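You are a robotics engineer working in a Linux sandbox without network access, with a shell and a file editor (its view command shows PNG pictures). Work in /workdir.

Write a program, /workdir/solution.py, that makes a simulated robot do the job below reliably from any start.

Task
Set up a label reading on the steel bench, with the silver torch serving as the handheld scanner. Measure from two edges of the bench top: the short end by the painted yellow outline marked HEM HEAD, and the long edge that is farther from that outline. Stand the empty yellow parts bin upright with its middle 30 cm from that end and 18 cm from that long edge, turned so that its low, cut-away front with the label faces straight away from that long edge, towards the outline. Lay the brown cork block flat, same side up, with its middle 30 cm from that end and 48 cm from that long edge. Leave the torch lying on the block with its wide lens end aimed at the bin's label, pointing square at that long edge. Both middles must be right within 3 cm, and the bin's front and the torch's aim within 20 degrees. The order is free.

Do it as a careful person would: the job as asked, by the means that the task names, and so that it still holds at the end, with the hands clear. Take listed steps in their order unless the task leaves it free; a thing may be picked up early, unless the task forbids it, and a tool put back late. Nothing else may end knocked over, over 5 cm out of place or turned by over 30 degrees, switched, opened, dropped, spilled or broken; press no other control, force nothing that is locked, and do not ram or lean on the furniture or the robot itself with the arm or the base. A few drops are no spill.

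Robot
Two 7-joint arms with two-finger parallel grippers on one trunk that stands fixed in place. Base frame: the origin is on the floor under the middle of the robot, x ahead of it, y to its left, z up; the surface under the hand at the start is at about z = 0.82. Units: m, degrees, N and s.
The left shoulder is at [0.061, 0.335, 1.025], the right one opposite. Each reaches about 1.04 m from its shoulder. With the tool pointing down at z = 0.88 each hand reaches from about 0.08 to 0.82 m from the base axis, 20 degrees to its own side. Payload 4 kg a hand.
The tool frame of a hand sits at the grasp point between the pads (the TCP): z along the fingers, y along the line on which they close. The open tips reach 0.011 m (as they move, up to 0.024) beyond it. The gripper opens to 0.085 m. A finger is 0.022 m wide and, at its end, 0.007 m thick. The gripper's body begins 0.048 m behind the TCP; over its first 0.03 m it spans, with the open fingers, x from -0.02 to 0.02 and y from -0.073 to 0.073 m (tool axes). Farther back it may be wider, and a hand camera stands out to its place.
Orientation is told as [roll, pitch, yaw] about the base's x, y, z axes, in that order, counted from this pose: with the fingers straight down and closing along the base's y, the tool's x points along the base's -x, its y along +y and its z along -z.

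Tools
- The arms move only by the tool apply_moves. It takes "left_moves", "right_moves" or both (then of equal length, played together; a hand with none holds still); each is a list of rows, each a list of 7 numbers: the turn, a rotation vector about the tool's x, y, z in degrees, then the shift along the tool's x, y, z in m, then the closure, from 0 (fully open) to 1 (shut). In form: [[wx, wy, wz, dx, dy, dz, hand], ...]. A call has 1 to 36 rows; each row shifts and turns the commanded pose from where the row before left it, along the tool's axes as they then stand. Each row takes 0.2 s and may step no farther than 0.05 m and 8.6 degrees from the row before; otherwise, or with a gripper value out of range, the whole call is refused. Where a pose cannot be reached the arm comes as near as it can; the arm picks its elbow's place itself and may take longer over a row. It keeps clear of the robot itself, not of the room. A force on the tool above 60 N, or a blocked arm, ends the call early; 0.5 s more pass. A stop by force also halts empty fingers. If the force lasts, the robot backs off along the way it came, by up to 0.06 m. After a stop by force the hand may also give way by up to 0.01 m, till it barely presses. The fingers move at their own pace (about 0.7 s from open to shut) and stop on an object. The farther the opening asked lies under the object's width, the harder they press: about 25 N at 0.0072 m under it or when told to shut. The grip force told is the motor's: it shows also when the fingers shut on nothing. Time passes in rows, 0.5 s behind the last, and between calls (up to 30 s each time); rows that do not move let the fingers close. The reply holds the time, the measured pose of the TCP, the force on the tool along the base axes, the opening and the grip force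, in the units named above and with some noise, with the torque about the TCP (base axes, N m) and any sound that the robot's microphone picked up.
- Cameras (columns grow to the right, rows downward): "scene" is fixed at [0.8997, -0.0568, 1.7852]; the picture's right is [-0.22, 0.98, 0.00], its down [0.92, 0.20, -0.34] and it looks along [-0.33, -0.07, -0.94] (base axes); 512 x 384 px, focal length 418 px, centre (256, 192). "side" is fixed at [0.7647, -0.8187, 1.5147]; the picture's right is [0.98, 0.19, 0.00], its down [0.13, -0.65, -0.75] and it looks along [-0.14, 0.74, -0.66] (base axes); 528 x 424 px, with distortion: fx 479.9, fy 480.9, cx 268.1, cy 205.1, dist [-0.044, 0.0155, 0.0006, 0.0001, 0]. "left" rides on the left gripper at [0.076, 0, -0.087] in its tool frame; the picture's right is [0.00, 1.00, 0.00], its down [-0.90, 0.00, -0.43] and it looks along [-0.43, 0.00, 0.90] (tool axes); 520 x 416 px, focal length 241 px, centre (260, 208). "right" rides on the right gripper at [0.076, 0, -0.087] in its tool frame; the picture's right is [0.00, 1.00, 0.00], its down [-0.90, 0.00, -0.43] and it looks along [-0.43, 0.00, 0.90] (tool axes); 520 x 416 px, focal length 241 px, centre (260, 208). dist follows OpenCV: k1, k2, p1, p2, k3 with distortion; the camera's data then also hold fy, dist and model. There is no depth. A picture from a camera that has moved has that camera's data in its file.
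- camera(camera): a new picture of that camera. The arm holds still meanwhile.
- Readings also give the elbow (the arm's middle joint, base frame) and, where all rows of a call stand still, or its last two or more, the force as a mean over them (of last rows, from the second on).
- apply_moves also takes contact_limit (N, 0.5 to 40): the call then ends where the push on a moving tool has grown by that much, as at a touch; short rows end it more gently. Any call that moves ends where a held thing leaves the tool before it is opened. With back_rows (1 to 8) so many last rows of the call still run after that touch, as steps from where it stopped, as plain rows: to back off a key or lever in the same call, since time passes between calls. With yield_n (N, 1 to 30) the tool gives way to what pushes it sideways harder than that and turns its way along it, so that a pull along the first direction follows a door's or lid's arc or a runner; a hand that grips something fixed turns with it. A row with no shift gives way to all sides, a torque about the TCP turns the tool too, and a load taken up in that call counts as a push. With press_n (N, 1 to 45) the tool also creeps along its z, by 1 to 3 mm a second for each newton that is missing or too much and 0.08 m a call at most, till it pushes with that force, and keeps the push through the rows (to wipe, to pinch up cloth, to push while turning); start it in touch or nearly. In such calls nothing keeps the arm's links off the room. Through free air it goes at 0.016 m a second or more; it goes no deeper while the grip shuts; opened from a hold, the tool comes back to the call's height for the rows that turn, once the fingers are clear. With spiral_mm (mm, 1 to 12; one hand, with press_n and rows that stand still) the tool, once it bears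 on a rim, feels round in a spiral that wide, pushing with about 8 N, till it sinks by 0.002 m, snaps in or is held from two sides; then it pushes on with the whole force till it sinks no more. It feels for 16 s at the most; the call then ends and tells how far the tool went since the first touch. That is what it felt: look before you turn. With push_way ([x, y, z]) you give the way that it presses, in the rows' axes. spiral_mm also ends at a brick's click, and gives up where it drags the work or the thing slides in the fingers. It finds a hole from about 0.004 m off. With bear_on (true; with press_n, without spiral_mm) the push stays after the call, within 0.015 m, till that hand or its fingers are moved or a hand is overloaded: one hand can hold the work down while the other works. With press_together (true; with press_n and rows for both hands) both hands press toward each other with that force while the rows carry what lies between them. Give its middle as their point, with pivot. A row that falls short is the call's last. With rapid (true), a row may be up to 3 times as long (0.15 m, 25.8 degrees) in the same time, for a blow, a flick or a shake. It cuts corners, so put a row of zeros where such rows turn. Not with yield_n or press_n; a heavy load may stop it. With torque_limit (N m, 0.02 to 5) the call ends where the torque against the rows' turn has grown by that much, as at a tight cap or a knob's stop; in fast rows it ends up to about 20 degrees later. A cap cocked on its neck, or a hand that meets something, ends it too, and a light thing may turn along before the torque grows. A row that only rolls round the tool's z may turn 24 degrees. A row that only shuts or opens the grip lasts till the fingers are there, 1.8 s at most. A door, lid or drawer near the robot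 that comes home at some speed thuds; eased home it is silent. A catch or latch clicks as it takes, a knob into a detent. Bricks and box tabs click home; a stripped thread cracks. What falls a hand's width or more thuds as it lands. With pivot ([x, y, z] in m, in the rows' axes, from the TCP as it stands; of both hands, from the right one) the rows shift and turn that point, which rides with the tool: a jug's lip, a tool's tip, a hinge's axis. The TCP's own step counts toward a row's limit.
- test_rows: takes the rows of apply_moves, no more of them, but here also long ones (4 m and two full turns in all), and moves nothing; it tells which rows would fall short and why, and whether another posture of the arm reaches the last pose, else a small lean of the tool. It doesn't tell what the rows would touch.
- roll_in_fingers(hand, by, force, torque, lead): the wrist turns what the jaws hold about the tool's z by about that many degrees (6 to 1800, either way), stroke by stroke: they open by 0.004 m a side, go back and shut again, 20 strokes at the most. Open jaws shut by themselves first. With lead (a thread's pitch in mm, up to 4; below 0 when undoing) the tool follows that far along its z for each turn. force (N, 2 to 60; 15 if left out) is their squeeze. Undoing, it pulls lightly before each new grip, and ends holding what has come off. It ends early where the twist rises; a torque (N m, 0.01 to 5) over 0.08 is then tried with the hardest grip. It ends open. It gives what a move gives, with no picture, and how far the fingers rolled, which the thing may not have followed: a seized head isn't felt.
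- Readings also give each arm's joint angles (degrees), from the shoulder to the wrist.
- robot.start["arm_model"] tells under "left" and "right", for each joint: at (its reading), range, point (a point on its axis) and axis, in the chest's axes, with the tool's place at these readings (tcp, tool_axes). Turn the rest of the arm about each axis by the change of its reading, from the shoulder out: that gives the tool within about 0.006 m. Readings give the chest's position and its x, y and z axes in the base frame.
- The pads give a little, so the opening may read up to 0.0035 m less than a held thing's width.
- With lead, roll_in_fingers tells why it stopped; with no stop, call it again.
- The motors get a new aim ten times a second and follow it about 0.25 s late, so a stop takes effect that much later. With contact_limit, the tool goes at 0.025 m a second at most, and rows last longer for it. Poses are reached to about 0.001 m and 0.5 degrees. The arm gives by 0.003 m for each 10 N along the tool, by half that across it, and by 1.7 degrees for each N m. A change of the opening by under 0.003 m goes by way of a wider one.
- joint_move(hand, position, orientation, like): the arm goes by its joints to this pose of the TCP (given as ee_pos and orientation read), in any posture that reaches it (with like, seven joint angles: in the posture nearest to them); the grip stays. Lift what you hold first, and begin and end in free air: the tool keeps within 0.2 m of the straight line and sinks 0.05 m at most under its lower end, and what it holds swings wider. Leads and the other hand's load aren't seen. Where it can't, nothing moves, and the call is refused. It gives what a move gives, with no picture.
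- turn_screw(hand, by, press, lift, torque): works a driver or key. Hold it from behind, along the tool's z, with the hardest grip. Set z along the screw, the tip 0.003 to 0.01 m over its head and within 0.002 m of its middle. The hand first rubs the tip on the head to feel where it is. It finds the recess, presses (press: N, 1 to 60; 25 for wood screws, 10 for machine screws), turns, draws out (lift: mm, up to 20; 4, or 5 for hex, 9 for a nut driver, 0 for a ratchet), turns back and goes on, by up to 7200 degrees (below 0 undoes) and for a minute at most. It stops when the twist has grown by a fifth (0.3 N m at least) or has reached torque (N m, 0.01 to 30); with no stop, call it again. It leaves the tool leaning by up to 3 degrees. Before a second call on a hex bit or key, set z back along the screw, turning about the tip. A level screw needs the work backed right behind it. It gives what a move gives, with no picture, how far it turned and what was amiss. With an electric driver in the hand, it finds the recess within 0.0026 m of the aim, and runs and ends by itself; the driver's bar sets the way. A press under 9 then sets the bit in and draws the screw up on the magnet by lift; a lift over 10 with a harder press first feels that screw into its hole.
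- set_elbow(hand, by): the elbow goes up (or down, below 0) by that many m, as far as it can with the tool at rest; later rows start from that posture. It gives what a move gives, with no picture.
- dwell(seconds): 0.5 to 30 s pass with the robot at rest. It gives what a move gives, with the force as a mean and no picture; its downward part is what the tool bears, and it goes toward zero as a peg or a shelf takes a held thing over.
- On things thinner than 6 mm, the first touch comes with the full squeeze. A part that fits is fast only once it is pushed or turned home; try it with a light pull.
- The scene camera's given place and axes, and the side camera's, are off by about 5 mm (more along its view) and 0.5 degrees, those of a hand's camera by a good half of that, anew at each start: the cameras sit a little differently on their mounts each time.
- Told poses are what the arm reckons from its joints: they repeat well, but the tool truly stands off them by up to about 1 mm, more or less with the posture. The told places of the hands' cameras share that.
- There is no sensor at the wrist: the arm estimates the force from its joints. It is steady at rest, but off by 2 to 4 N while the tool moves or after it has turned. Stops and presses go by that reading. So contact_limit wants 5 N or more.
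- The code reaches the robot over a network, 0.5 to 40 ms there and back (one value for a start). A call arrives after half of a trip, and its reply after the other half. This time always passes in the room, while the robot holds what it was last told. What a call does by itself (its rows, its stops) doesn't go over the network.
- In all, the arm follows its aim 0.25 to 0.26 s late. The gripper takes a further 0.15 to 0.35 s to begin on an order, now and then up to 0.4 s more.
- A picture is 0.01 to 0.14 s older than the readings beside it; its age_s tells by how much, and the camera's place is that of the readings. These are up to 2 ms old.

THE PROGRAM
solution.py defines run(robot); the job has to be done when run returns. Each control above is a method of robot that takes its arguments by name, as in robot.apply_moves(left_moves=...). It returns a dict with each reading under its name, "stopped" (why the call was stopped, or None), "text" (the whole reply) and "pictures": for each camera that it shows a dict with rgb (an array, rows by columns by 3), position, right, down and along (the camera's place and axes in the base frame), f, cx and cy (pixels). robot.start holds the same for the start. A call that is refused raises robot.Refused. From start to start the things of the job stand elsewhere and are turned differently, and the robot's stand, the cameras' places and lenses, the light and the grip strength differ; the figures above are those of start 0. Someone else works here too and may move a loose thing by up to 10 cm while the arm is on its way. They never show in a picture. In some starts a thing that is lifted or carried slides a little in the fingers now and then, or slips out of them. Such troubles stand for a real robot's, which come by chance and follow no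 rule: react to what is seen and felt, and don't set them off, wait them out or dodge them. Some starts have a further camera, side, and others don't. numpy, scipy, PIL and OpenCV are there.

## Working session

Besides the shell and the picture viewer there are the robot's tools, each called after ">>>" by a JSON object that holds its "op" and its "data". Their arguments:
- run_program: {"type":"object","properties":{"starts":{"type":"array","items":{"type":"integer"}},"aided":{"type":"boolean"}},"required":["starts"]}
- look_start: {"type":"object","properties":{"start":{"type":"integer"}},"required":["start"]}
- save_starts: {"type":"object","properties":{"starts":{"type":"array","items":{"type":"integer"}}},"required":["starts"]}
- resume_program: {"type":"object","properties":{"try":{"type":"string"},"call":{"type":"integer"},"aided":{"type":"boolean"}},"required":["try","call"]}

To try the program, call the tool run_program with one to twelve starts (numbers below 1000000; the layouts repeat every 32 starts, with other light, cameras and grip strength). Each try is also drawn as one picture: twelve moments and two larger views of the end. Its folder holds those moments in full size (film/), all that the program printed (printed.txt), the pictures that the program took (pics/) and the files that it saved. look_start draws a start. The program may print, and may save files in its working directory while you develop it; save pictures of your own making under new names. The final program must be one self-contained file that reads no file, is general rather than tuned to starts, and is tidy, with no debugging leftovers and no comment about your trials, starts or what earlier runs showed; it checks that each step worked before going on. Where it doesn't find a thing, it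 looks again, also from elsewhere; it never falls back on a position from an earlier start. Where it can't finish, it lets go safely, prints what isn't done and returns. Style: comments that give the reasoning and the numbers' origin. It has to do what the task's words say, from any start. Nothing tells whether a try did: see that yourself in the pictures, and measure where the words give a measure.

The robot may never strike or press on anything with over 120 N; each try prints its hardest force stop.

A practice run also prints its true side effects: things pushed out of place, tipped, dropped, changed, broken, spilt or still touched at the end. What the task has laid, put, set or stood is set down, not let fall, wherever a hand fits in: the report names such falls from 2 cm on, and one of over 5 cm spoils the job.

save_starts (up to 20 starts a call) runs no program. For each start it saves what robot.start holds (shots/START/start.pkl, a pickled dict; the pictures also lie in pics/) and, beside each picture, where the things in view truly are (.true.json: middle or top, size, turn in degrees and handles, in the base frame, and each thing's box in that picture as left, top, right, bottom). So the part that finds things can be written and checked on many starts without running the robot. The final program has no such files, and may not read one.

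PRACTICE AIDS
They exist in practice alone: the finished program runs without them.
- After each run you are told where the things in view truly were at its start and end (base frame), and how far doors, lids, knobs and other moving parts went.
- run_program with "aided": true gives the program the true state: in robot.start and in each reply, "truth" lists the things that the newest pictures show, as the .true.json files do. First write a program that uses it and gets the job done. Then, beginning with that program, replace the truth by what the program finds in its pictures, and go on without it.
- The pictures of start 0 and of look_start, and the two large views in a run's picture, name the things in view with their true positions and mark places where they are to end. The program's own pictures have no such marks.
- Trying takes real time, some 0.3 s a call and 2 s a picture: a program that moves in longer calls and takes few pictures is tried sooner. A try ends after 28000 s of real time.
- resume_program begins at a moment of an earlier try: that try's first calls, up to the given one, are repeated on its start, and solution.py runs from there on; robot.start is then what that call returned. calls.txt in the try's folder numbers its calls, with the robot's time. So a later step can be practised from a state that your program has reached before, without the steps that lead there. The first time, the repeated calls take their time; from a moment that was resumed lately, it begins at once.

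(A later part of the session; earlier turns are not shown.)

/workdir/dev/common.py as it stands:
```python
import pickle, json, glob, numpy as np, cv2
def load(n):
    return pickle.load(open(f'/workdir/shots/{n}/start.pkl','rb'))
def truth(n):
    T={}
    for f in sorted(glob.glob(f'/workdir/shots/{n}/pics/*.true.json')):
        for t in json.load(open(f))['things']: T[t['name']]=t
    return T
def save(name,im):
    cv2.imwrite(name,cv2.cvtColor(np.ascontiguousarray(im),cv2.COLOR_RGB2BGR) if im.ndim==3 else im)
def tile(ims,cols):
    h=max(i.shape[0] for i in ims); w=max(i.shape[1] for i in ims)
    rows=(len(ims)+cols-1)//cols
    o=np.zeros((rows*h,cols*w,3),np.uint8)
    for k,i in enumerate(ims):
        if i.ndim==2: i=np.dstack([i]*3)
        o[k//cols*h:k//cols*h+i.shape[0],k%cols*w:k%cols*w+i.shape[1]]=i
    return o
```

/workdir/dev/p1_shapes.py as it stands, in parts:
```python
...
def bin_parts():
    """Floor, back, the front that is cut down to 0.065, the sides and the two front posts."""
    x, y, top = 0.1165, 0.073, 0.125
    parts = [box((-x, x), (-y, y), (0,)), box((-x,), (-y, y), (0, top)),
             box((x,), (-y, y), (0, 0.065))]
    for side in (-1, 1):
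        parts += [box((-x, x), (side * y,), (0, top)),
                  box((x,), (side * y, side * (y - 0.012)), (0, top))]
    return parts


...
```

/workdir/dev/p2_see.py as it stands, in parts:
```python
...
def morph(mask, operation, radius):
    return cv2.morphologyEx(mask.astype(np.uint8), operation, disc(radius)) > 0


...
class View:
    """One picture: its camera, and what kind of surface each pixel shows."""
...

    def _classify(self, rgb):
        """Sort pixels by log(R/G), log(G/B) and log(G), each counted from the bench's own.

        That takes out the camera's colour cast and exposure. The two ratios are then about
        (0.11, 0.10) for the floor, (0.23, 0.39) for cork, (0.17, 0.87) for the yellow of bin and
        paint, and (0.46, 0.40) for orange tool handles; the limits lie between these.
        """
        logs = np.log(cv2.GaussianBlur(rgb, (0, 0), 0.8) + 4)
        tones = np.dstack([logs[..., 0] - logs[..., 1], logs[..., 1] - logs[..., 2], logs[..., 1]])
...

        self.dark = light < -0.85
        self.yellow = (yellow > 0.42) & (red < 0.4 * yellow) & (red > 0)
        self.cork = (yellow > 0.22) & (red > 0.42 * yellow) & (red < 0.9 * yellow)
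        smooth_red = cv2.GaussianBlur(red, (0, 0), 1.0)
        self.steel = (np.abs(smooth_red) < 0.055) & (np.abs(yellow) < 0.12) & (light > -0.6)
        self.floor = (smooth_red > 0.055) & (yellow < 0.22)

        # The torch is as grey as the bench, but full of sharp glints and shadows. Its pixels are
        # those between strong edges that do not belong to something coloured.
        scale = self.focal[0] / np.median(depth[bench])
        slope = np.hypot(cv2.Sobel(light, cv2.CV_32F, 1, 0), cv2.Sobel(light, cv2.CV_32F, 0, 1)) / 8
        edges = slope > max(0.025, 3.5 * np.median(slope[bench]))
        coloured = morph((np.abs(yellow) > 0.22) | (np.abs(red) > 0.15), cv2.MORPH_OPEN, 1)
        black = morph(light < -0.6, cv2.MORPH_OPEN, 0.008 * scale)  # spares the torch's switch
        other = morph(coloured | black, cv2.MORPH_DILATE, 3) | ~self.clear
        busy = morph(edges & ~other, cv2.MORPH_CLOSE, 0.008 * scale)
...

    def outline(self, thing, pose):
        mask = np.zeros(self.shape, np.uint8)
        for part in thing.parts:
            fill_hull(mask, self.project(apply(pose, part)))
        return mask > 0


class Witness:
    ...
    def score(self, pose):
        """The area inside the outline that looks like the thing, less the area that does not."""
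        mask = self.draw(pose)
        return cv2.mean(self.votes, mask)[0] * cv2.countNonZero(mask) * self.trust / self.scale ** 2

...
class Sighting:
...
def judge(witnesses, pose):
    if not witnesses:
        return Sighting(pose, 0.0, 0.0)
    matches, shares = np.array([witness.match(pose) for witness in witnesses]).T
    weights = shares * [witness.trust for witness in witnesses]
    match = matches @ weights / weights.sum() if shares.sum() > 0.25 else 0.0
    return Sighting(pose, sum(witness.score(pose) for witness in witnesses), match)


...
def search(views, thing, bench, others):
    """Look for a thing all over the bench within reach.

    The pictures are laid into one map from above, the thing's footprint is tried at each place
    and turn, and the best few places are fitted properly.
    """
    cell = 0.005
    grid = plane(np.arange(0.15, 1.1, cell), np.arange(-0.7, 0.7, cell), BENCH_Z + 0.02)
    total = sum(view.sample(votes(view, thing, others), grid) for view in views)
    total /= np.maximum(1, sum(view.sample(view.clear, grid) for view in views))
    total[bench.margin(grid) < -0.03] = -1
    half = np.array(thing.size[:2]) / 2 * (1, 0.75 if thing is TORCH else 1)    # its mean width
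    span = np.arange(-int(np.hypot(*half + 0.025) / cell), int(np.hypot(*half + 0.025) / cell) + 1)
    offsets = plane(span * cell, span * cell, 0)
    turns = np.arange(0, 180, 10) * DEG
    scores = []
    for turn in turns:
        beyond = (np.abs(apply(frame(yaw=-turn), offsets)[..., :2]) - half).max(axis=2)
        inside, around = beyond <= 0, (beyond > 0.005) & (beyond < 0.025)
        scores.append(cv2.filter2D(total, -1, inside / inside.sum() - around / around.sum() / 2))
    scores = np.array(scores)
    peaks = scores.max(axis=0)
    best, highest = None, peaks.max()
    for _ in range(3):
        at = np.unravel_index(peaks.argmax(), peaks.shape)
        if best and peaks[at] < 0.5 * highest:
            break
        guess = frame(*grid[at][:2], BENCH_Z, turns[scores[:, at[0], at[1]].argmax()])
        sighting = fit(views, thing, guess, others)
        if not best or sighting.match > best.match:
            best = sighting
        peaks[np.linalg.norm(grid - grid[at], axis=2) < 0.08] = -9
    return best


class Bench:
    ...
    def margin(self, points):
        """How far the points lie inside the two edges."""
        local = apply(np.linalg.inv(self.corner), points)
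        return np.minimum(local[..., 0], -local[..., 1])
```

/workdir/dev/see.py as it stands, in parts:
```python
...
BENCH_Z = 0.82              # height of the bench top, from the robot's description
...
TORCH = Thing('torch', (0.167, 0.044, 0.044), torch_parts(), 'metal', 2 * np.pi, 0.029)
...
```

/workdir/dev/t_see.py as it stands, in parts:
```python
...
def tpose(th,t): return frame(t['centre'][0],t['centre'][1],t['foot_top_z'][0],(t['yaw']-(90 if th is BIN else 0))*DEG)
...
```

View /workdir/dev/t.png

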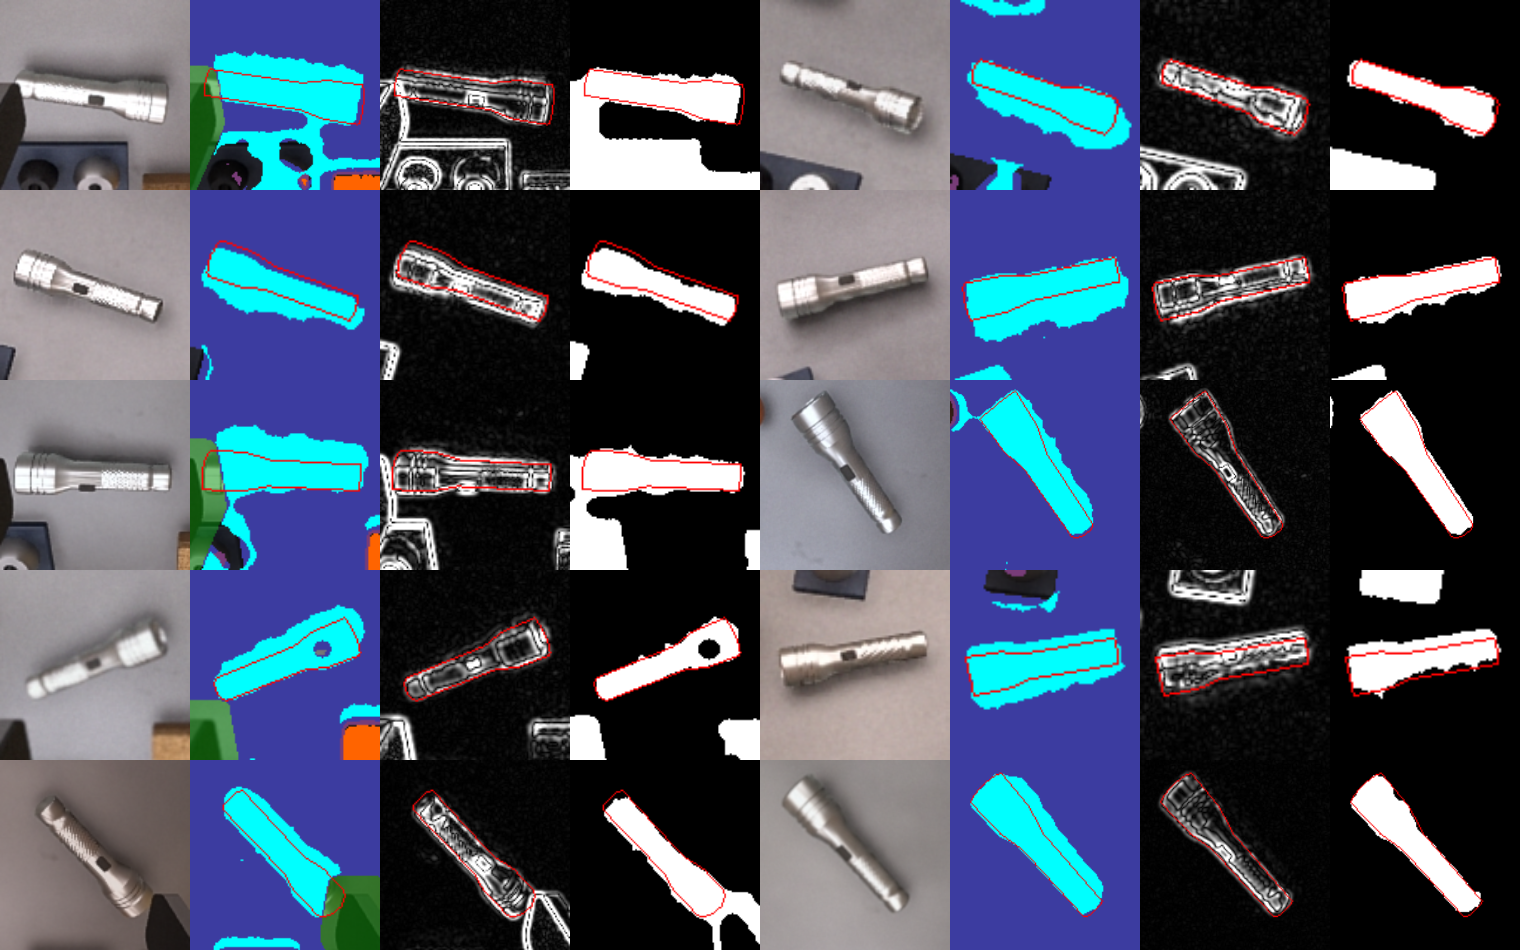

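```bash
cd /workdir/dev; python3 - <<'E'
s=open('p2_see.py').read()
a=s.index("        # The torch is as grey"); b=s.index("    def outline(")
s=s[:a]+'''        # The torch is as grey as the bench, but full of sharp glints, which soft shadows lack.
        # Its pixels lie among fine detail that belongs to nothing coloured or black.
        scale = self.focal[0] / np.median(depth[bench])
        detail = np.abs(light - cv2.GaussianBlur(light, (0, 0), 1.5))
        sharp = detail > max(0.025, 6 * np.median(detail[bench]))       # well over the grain
        coloured = morph((np.abs(yellow) > 0.22) | (np.abs(red) > 0.15), cv2.MORPH_OPEN, 1)
        black = morph(light < -0.6, cv2.MORPH_OPEN, 0.008 * scale)      # wider than its switch
        other = morph(coloured | black, cv2.MORPH_DILATE, 3) | ~self.clear
        busy = morph(sharp & ~other & (light > -0.6), cv2.MORPH_CLOSE, 0.013 * scale)
        self.metal = morph(busy, cv2.MORPH_ERODE, 1) & ~other

'''+s[b:]
s=s.replace('''    match = matches @ weights / weights.sum() if shares.sum() > 0.25 else 0.0
''','''    # A glimpse of a part counts for less than a full view.
    match = matches @ weights / max(weights.sum(), 1.0) * min(1.0, np.sqrt(shares.sum()))
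''')
s=s.replace("if not best or sighting.match > best.match:","if not best or sighting.match * sighting.score > best.match * best.score:")
s=s.replace("return Sighting(pose, sum(witness.score(pose) for witness in witnesses), match)","return Sighting(pose, max(0.0, sum(witness.score(pose) for witness in witnesses)), match)")
open('p2_see.py','w').write(s)
s=open('p1_shapes.py').read()
s=s.replace("x, y, top = 0.1165, 0.073, 0.125","x, y, top = 0.116, 0.0735, 0.124")
open('p1_shapes.py','w').write(s)
E
cat p0_head.py p1_shapes.py p2_see.py > see.py
export OMP_NUM_THREADS=1 OPENBLAS_NUM_THREADS=1; python3 t_see.py none $(seq 0 31) > a.txt & python3 t_see.py side $(seq 0 31) > b.txt; wait; paste <(cut -d'|' -f4 a.txt) <(cut -d'|' -f1-4 b.txt) | tr -s ' '
```

```text
 torch 0 -6 1 m0.89 	 0 bench 0.355 0.293 -0.5 | bin 4 -8 -1 m0.94 | block 6 -2 -2 m0.92 | torch -2 -6 -1 m0.91 
 torch -1 1 1 m0.93 	 1 bench 0.298 0.252 -0.5 | bin 2 -2 -0 m0.93 | block -4 3 -2 m0.84 | torch -1 1 1 m0.93 
 torch 2 -1 0 m0.96 	 2 bench 0.302 0.296 0.0 | bin 3 -6 -3 m0.91 | block -4 -2 0 m0.85 | torch 1 1 1 m0.96 
 torch -1 -2 1 m0.88 	 3 bench 0.301 0.300 -0.5 | bin 7 -2 -0 m0.97 | block -1 3 3 m0.88 | torch -1 -2 1 m0.88 
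 torch 8 -5 1 m0.91 	 4 bench 0.302 0.293 0.0 | bin 6 -3 1 m0.93 | block 7 -5 1 m0.85 | torch 5 -4 1 m0.93 
 torch 3 5 1 m0.91 	 5 bench 0.353 0.572 0.0 | bin 1 0 -1 m0.85 | block 3 6 2 m0.79 | torch 4 6 1 m0.91 
 torch 7 -1 -1 m0.90 	 6 bench 0.352 0.260 -0.5 | bin 8 6 -4 m0.90 | block 17 3 1 m0.90 | torch 0 -2 0 m0.91 
 torch -2 2 2 m0.92 	 7 bench 0.350 0.248 0.0 | bin 3 0 3 m0.91 | block -6 1 0 m0.81 | torch 438 541 116 m0.72 
 torch -3 -0 -0 m0.85 	 8 bench 0.304 0.300 -0.5 | bin -1 4 -0 m0.91 | block 3 -1 0 m0.85 | torch -4 -2 0 m0.86 
 torch -2 -1 2 m0.93 	 9 bench 0.299 0.344 0.0 | bin 2 0 -1 m0.87 | block 5 -1 0 m0.85 | torch -0 -2 2 m0.93 
 torch 0 -3 -1 m0.87 	 10 bench 0.353 0.251 0.0 | bin 6 3 0 m0.91 | block -2 1 2 m0.88 | torch 1 -3 1 m0.87 
 torch 1 -0 1 m0.90 	 11 bench 0.253 0.297 -0.5 | bin 5 5 -1 m0.95 | block 5 2 4 m0.87 | torch 1 -0 1 m0.90 
 torch 2 -0 -0 m0.88 	 12 bench 0.344 0.247 0.5 | bin 4 2 1 m0.95 | block 5 0 0 m0.88 | torch 2 0 -0 m0.88 
 torch -3 2 1 m0.95 	 13 bench 0.347 0.248 0.0 | bin 2 3 178 m0.94 | block -1 4 2 m0.82 | torch -2 2 2 m0.95 
 torch -2 -0 1 m0.97 	 14 bench 0.305 0.348 -0.5 | bin 3 -1 1 m0.95 | block 1 1 2 m0.85 | torch -2 -0 1 m0.98 
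 torch 0 0 -0 m0.94 	 15 bench 0.352 0.251 -0.5 | bin 4 2 -2 m0.96 | block 6 -3 0 m0.81 | torch -1 1 -0 m0.93 
 torch -6 1 1 m0.96 	 16 bench 0.341 0.301 0.5 | bin -2 7 1 m0.97 | block -2 5 0 m0.83 | torch -5 2 2 m0.97 
 torch -2 1 0 m0.93 	 17 bench 0.301 0.300 -0.5 | bin 3 0 -0 m0.98 | block 4 0 3 m0.83 | torch -3 -1 0 m0.93 
 torch 3 3 -0 m0.88 	 18 bench 0.299 0.299 0.0 | bin 2 -0 0 m0.96 | block 0 -0 2 m0.85 | torch 1 1 -0 m0.90 
 torch 1 -2 2 m0.91 	 19 bench 0.302 0.347 0.0 | bin 6 0 -0 m0.96 | block 3 2 1 m0.87 | torch 1 -3 2 m0.91 
 torch -0 1 0 m0.88 	 20 bench 0.352 0.599 -0.5 | bin 10 4 -1 m0.90 | block 2 2 2 m0.87 | torch -2 1 0 m0.88 
 torch 1 1 2 m0.78 	 21 bench 0.251 0.350 0.0 | bin 4 0 -0 m0.92 | block 3 3 -2 m0.81 | torch 1 1 1 m0.78 
 torch 1 2 1 m0.89 	 22 bench 0.302 0.299 0.0 | bin 1 -1 -0 m0.89 | block 16 3 1 m0.80 | torch 1 3 1 m0.89 
 torch 3 -3 2 m0.92 	 23 bench 0.302 0.299 0.0 | bin 7 3 0 m0.94 | block 6 0 2 m0.86 | torch 2 -3 2 m0.93 
 torch 1 -1 1 m0.92 	 24 bench 0.253 0.294 -0.5 | bin 1 -2 0 m0.97 | block -3 -2 0 m0.83 | torch -1 -3 1 m0.93 
 torch 2 -2 1 m0.92 	 25 bench 0.296 0.294 0.5 | bin 1 1 0 m0.94 | block 3 1 -2 m0.86 | torch 2 -2 1 m0.93 
 torch 2 -6 -5 m0.69 	 26 bench 0.314 0.594 2.0 | bin 6 -0 1 m0.92 | block 8 -2 2 m0.92 | torch 2 -8 -6 m0.71 
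 torch 567 -215 51 m0.69 	 27 bench 0.299 0.302 0.0 | bin 5 3 -0 m0.89 | block 5 2 0 m0.89 | torch 567 -215 51 m0.69 
 torch 1 3 1 m0.92 	 28 bench 0.347 0.251 0.0 | bin -5 7 -176 m0.80 | block 9 5 2 m0.88 | torch 2 3 1 m0.91 
 torch 3 -4 -0 m0.62 	 29 bench 0.352 0.296 -0.5 | bin 1 -6 -3 m0.87 | block 4 0 -0 m0.86 | torch 0 -4 -0 m0.61 
 torch 2 -0 1 m0.89 	 30 bench 0.302 0.302 0.0 | bin 6 2 -1 m0.94 | block 4 5 5 m0.88 | torch 2 -0 0 m0.90 
 torch 1 -3 1 m0.92 	 31 bench 0.242 0.347 0.0 | bin 2 -0 -2 m0.88 | block -2 -3 0 m0.86 | torch 2 -4 1 m0.94 
```

```bash
cd /workdir/dev; cat > t_m.py <<'E'
from t_see import *
ims=[]
for n,c in ((27,'right'),(27,'scene'),(29,'right'),(26,'right'),(21,'right'),(7,'scene')):
    s=load(n);T=truth(n);p=s['pictures'][c];v=View(c,p,s);tp=tpose(TORCH,T['torch'])
    o=p['rgb'].copy(); o[v.metal]=o[v.metal]//2+np.array([0,127,127],np.uint8); o[~v.clear,1]=120
    ims.append(o)
save('t.png',tile(ims,3))
E
python3 t_m.py | tr '\n' ' '
```

```text
(no output)
```

View /workdir/dev/t.png

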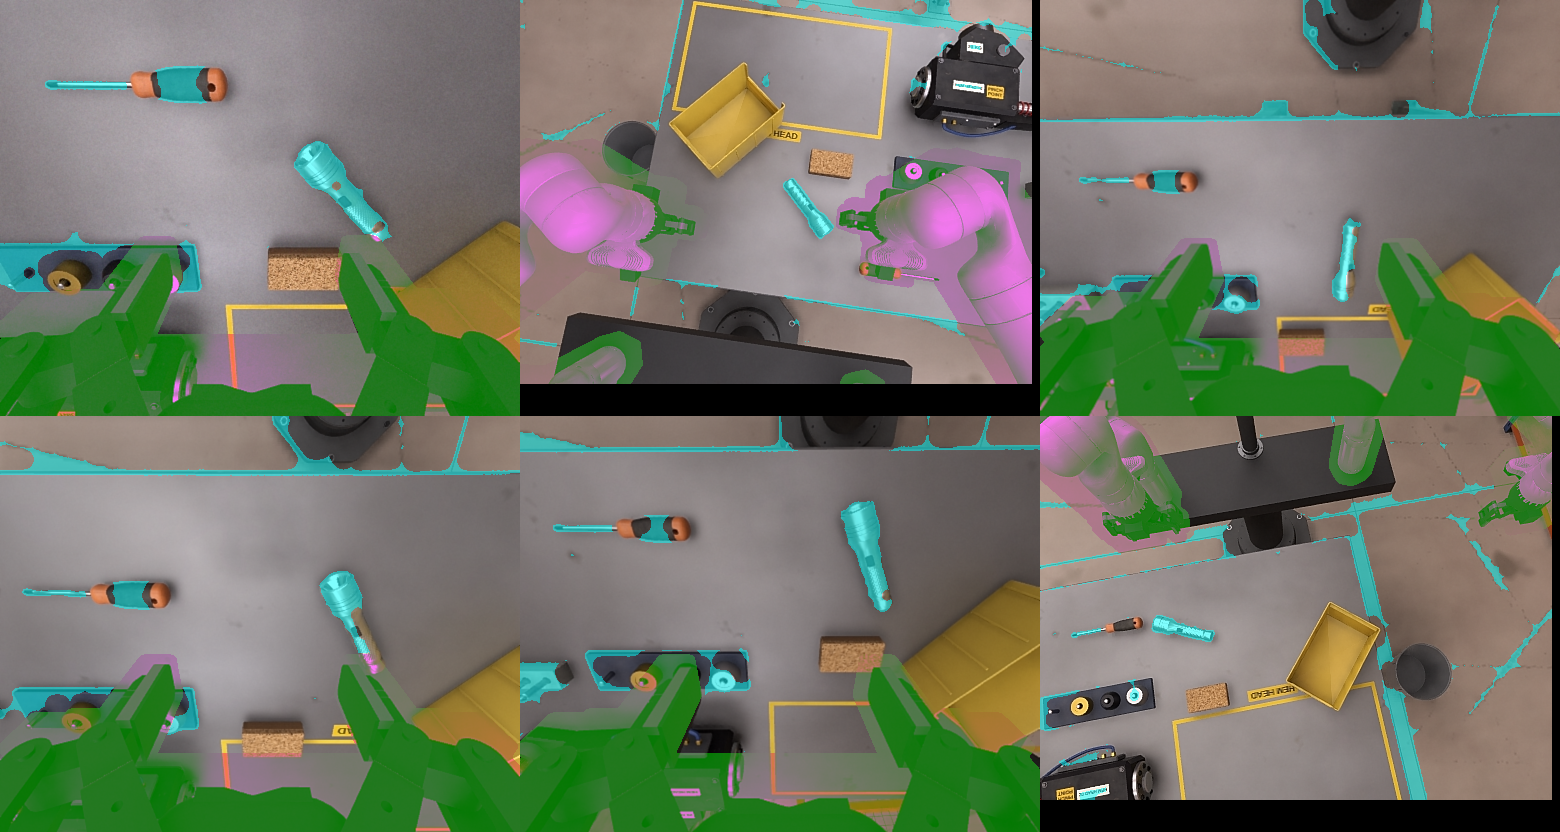

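```bash
cd /workdir/dev; python3 - <<'E'
s=open('p2_see.py').read()
a=s.index("    def _classify("); b=s.index("    def outline(")
s=s[:a]+'''    def _bench_pixels(self, tones):
        """Pixels that mostly show bare bench, and the pixels for each metre there."""
        rows, columns = np.indices(self.shape)
        rays = np.dstack([(columns - self.centre[0]) / self.focal[0],
                          (rows - self.centre[1]) / self.focal[1], np.ones(self.shape)]) @ self.axes
        depth = (BENCH_Z - self.position[2]) / np.minimum(rays[..., 2], -1e-3)
        spots = self.position + rays * depth[..., None]
        # Most of what lies ahead of the robot, and is neither dark nor vivid, is the bench.
        plain = self.clear & (tones[..., 1] < 0.25) & (tones[..., 2] > np.log(50))
        bench = plain & (np.abs(spots[..., 0] - 0.65) < 0.35) & (np.abs(spots[..., 1] + 0.2) < 0.42)
        if bench.sum() < 500:       # nothing to judge the colours by: the picture tells nothing
            self.clear[:] = False
            bench = ~self.clear
        return bench, self.focal[0] / np.median(depth[bench])

    def _classify(self, rgb):
        """Sort pixels by log(R/G), log(G/B) and log(G), each counted from the bench's own.

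        That takes out the camera's colour cast and exposure. The two ratios are then about
        (0.11, 0.10) for the floor, (0.23, 0.39) for cork, (0.17, 0.87) for the yellow of bin and
        paint, and (0.46, 0.40) for orange tool handles; the limits lie between these.
        """
        logs = np.log(cv2.GaussianBlur(rgb, (0, 0), 0.8) + 4)
        tones = np.dstack([logs[..., 0] - logs[..., 1], logs[..., 1] - logs[..., 2], logs[..., 1]])
        bench, scale = self._bench_pixels(tones)
        red, yellow, light = cv2.split(tones - np.median(tones[bench], axis=0))

        self.yellow = (yellow > 0.42) & (red < 0.4 * yellow) & (red > 0)
        self.cork = (yellow > 0.22) & (red > 0.42 * yellow) & (red < 0.9 * yellow)
        smooth_red = cv2.GaussianBlur(red, (0, 0), 1.0)
        self.floor = (smooth_red > 0.055) & (yellow < 0.22)
        grey = (np.abs(smooth_red) < 0.055) & (np.abs(yellow) < 0.12)
        # Sheen and the lens's dark corners shade the bench, so brightness is counted locally.
        weight = (grey & (light > -0.6) & self.clear).astype(np.float32)
        light = light - cv2.blur(light * weight, (91, 91)) / (cv2.blur(weight, (91, 91)) + 0.01)
        self.dark = light < -0.55
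        self.steel = grey & ~self.dark

        # The torch is as grey as the bench, but full of sharp glints, which soft shadows lack.
        # Its pixels lie among fine detail, near a glint, and away from what is coloured or black.
        detail = np.abs(light - cv2.GaussianBlur(light, (0, 0), 1.5))
        sharp = detail > max(0.025, 6 * np.median(detail[bench]))       # well over the grain
        coloured = morph(self.yellow | self.cork | (red > 0.25), cv2.MORPH_OPEN, 0.003 * scale)
        black = morph(self.dark, cv2.MORPH_OPEN, 0.008 * scale)         # wider than its switch
        other = morph(coloured | black, cv2.MORPH_DILATE, 3) | ~self.clear
        busy = morph(sharp & ~other & ~self.dark, cv2.MORPH_CLOSE, 0.013 * scale)
        glints = morph(busy & ~other & (light > 0.18), cv2.MORPH_OPEN, 1)
        near_glint = ndimage.distance_transform_edt(~glints) < 0.04 * scale
        self.metal = morph(busy, cv2.MORPH_ERODE, 1) & near_glint & ~other

'''+s[b:]
s=s.replace("np.arange(0.15, 1.1, cell), np.arange(-0.7, 0.7, cell)","np.arange(0.15, 1.05, cell), np.arange(-0.7, 0.7, cell)")
s=s.replace("    total[bench.margin(grid) < -0.03] = -1\n","")
s=s.replace("    peaks = scores.max(axis=0)\n","    peaks = np.where(bench.margin(grid) > 0.015, scores.max(axis=0), -9)\n")
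s=s.replace("total /= np.maximum(1, sum(","total /= np.maximum(1.5, sum(")
open('p2_see.py','w').write(s)
E
cat p0_head.py p1_shapes.py p2_see.py > see.py
export OMP_NUM_THREADS=1 OPENBLAS_NUM_THREADS=1; python3 t_see.py none $(seq 0 31) > a.txt & python3 t_see.py side $(seq 0 31) > b.txt; wait; paste <(cut -d'|' -f4 a.txt) <(cut -d'|' -f1,2,4 b.txt) | tr -s ' '
```

```text
 torch 1 -4 1 m0.90 	 0 bench 0.355 0.293 -0.5 | bin 4 -8 -0 m0.94 | torch 0 -4 1 m0.92 
 torch -1 1 1 m0.92 	 1 bench 0.296 0.251 0.0 | bin -2 2 -0 m0.94 | torch -1 1 1 m0.93 
 torch 2 -0 0 m0.88 	 2 bench 0.302 0.296 0.0 | bin 3 -6 -3 m0.91 | torch 0 1 0 m0.87 
 torch -1 -2 1 m0.89 	 3 bench 0.301 0.300 -0.5 | bin 7 -2 -0 m0.97 | torch -1 -2 1 m0.90 
 torch 6 -4 0 m0.95 	 4 bench 0.302 0.293 0.0 | bin 6 -2 1 m0.93 | torch 3 -4 1 m0.96 
 torch 6 5 1 m0.88 	 5 bench 0.353 0.296 0.0 | bin -2 -1 -0 m0.84 | torch 6 5 1 m0.87 
 torch 8 -2 0 m0.87 	 6 bench 0.350 0.257 0.0 | bin 6 4 -3 m0.91 | torch 7 -1 1 m0.85 
 torch -0 -1 2 m0.86 	 7 bench 0.350 0.245 0.0 | bin 3 -1 2 m0.91 | torch 1 2 3 m0.88 
 torch -3 -1 0 m0.87 	 8 bench 0.304 0.300 -0.5 | bin -1 3 -1 m0.91 | torch -4 -2 -0 m0.88 
 torch -0 -2 2 m0.95 	 9 bench 0.302 0.348 -0.5 | bin 2 0 -1 m0.87 | torch -0 -2 2 m0.95 
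 torch 0 -0 -2 m0.91 	 10 bench 0.353 0.251 0.0 | bin 6 2 0 m0.91 | torch 1 -2 -1 m0.94 
 torch 1 -0 1 m0.97 	 11 bench 0.256 0.297 -0.5 | bin 5 5 -1 m0.95 | torch 1 1 0 m0.97 
 torch 2 1 -0 m0.89 	 12 bench 0.344 0.250 0.5 | bin 4 2 1 m0.95 | torch 2 1 -0 m0.89 
 torch -3 2 1 m0.95 	 13 bench 0.347 0.248 0.0 | bin 2 5 -1 m0.95 | torch -2 2 2 m0.95 
 torch -2 -0 1 m0.97 	 14 bench 0.302 0.344 0.0 | bin 3 -1 1 m0.95 | torch -2 -0 1 m0.98 
 torch 0 0 -0 m0.95 	 15 bench 0.352 0.251 -0.5 | bin 4 2 -2 m0.96 | torch -1 1 -0 m0.95 
 torch -5 2 2 m0.91 	 16 bench 0.344 0.299 0.0 | bin -2 7 1 m0.97 | torch -4 2 3 m0.93 
 torch -2 1 0 m0.90 	 17 bench 0.301 0.303 -0.5 | bin 2 2 -0 m0.98 | torch -2 1 0 m0.90 
 torch 3 3 -0 m0.89 	 18 bench 0.299 0.299 0.0 | bin 7 1 4 m0.95 | torch 1 1 -0 m0.91 
 torch 1 -1 2 m0.95 	 19 bench 0.302 0.347 0.0 | bin 6 0 -0 m0.96 | torch 1 -1 2 m0.95 
 torch -1 1 1 m0.87 	 20 bench 0.344 0.599 0.0 | bin 12 5 -0 m0.90 | torch -2 1 -0 m0.87 
 torch -0 3 2 m0.77 	 21 bench 0.251 0.350 0.0 | bin 5 -1 0 m0.92 | torch -0 3 2 m0.77 
 torch 1 3 2 m0.92 	 22 bench 0.302 0.299 0.0 | bin 1 1 -0 m0.89 | torch 1 2 1 m0.93 
 torch 3 -3 2 m0.93 	 23 bench 0.302 0.299 0.0 | bin 7 3 0 m0.94 | torch 2 -3 2 m0.95 
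 torch -0 -2 -0 m0.91 	 24 bench 0.253 0.294 -0.5 | bin 1 -2 0 m0.97 | torch 1 -1 -0 m0.92 
 torch 2 -2 1 m0.92 	 25 bench 0.302 0.296 0.0 | bin 1 1 0 m0.94 | torch 2 -2 1 m0.92 
 torch -0 -1 -0 m0.86 	 26 bench 0.325 0.595 1.5 | bin 6 0 0 m0.92 | torch -0 -1 -0 m0.87 
 torch 2 0 1 m0.83 	 27 bench 0.299 0.302 0.0 | bin 7 3 -1 m0.89 | torch 1 0 2 m0.83 
 torch 2 3 2 m0.91 	 28 bench 0.347 0.251 0.0 | bin -4 7 -176 m0.80 | torch 3 2 -0 m0.91 
 torch 1 -3 0 m0.80 	 29 bench 0.352 0.296 -0.5 | bin 1 -6 -3 m0.87 | torch 0 -2 -1 m0.81 
 torch 2 -0 1 m0.94 	 30 bench 0.302 0.302 0.0 | bin 6 2 -1 m0.94 | torch 2 -0 0 m0.95 
 torch 2 -4 2 m0.92 	 31 bench 0.238 0.345 0.5 | bin 3 -2 -1 m0.88 | torch 2 -4 1 m0.94 
```

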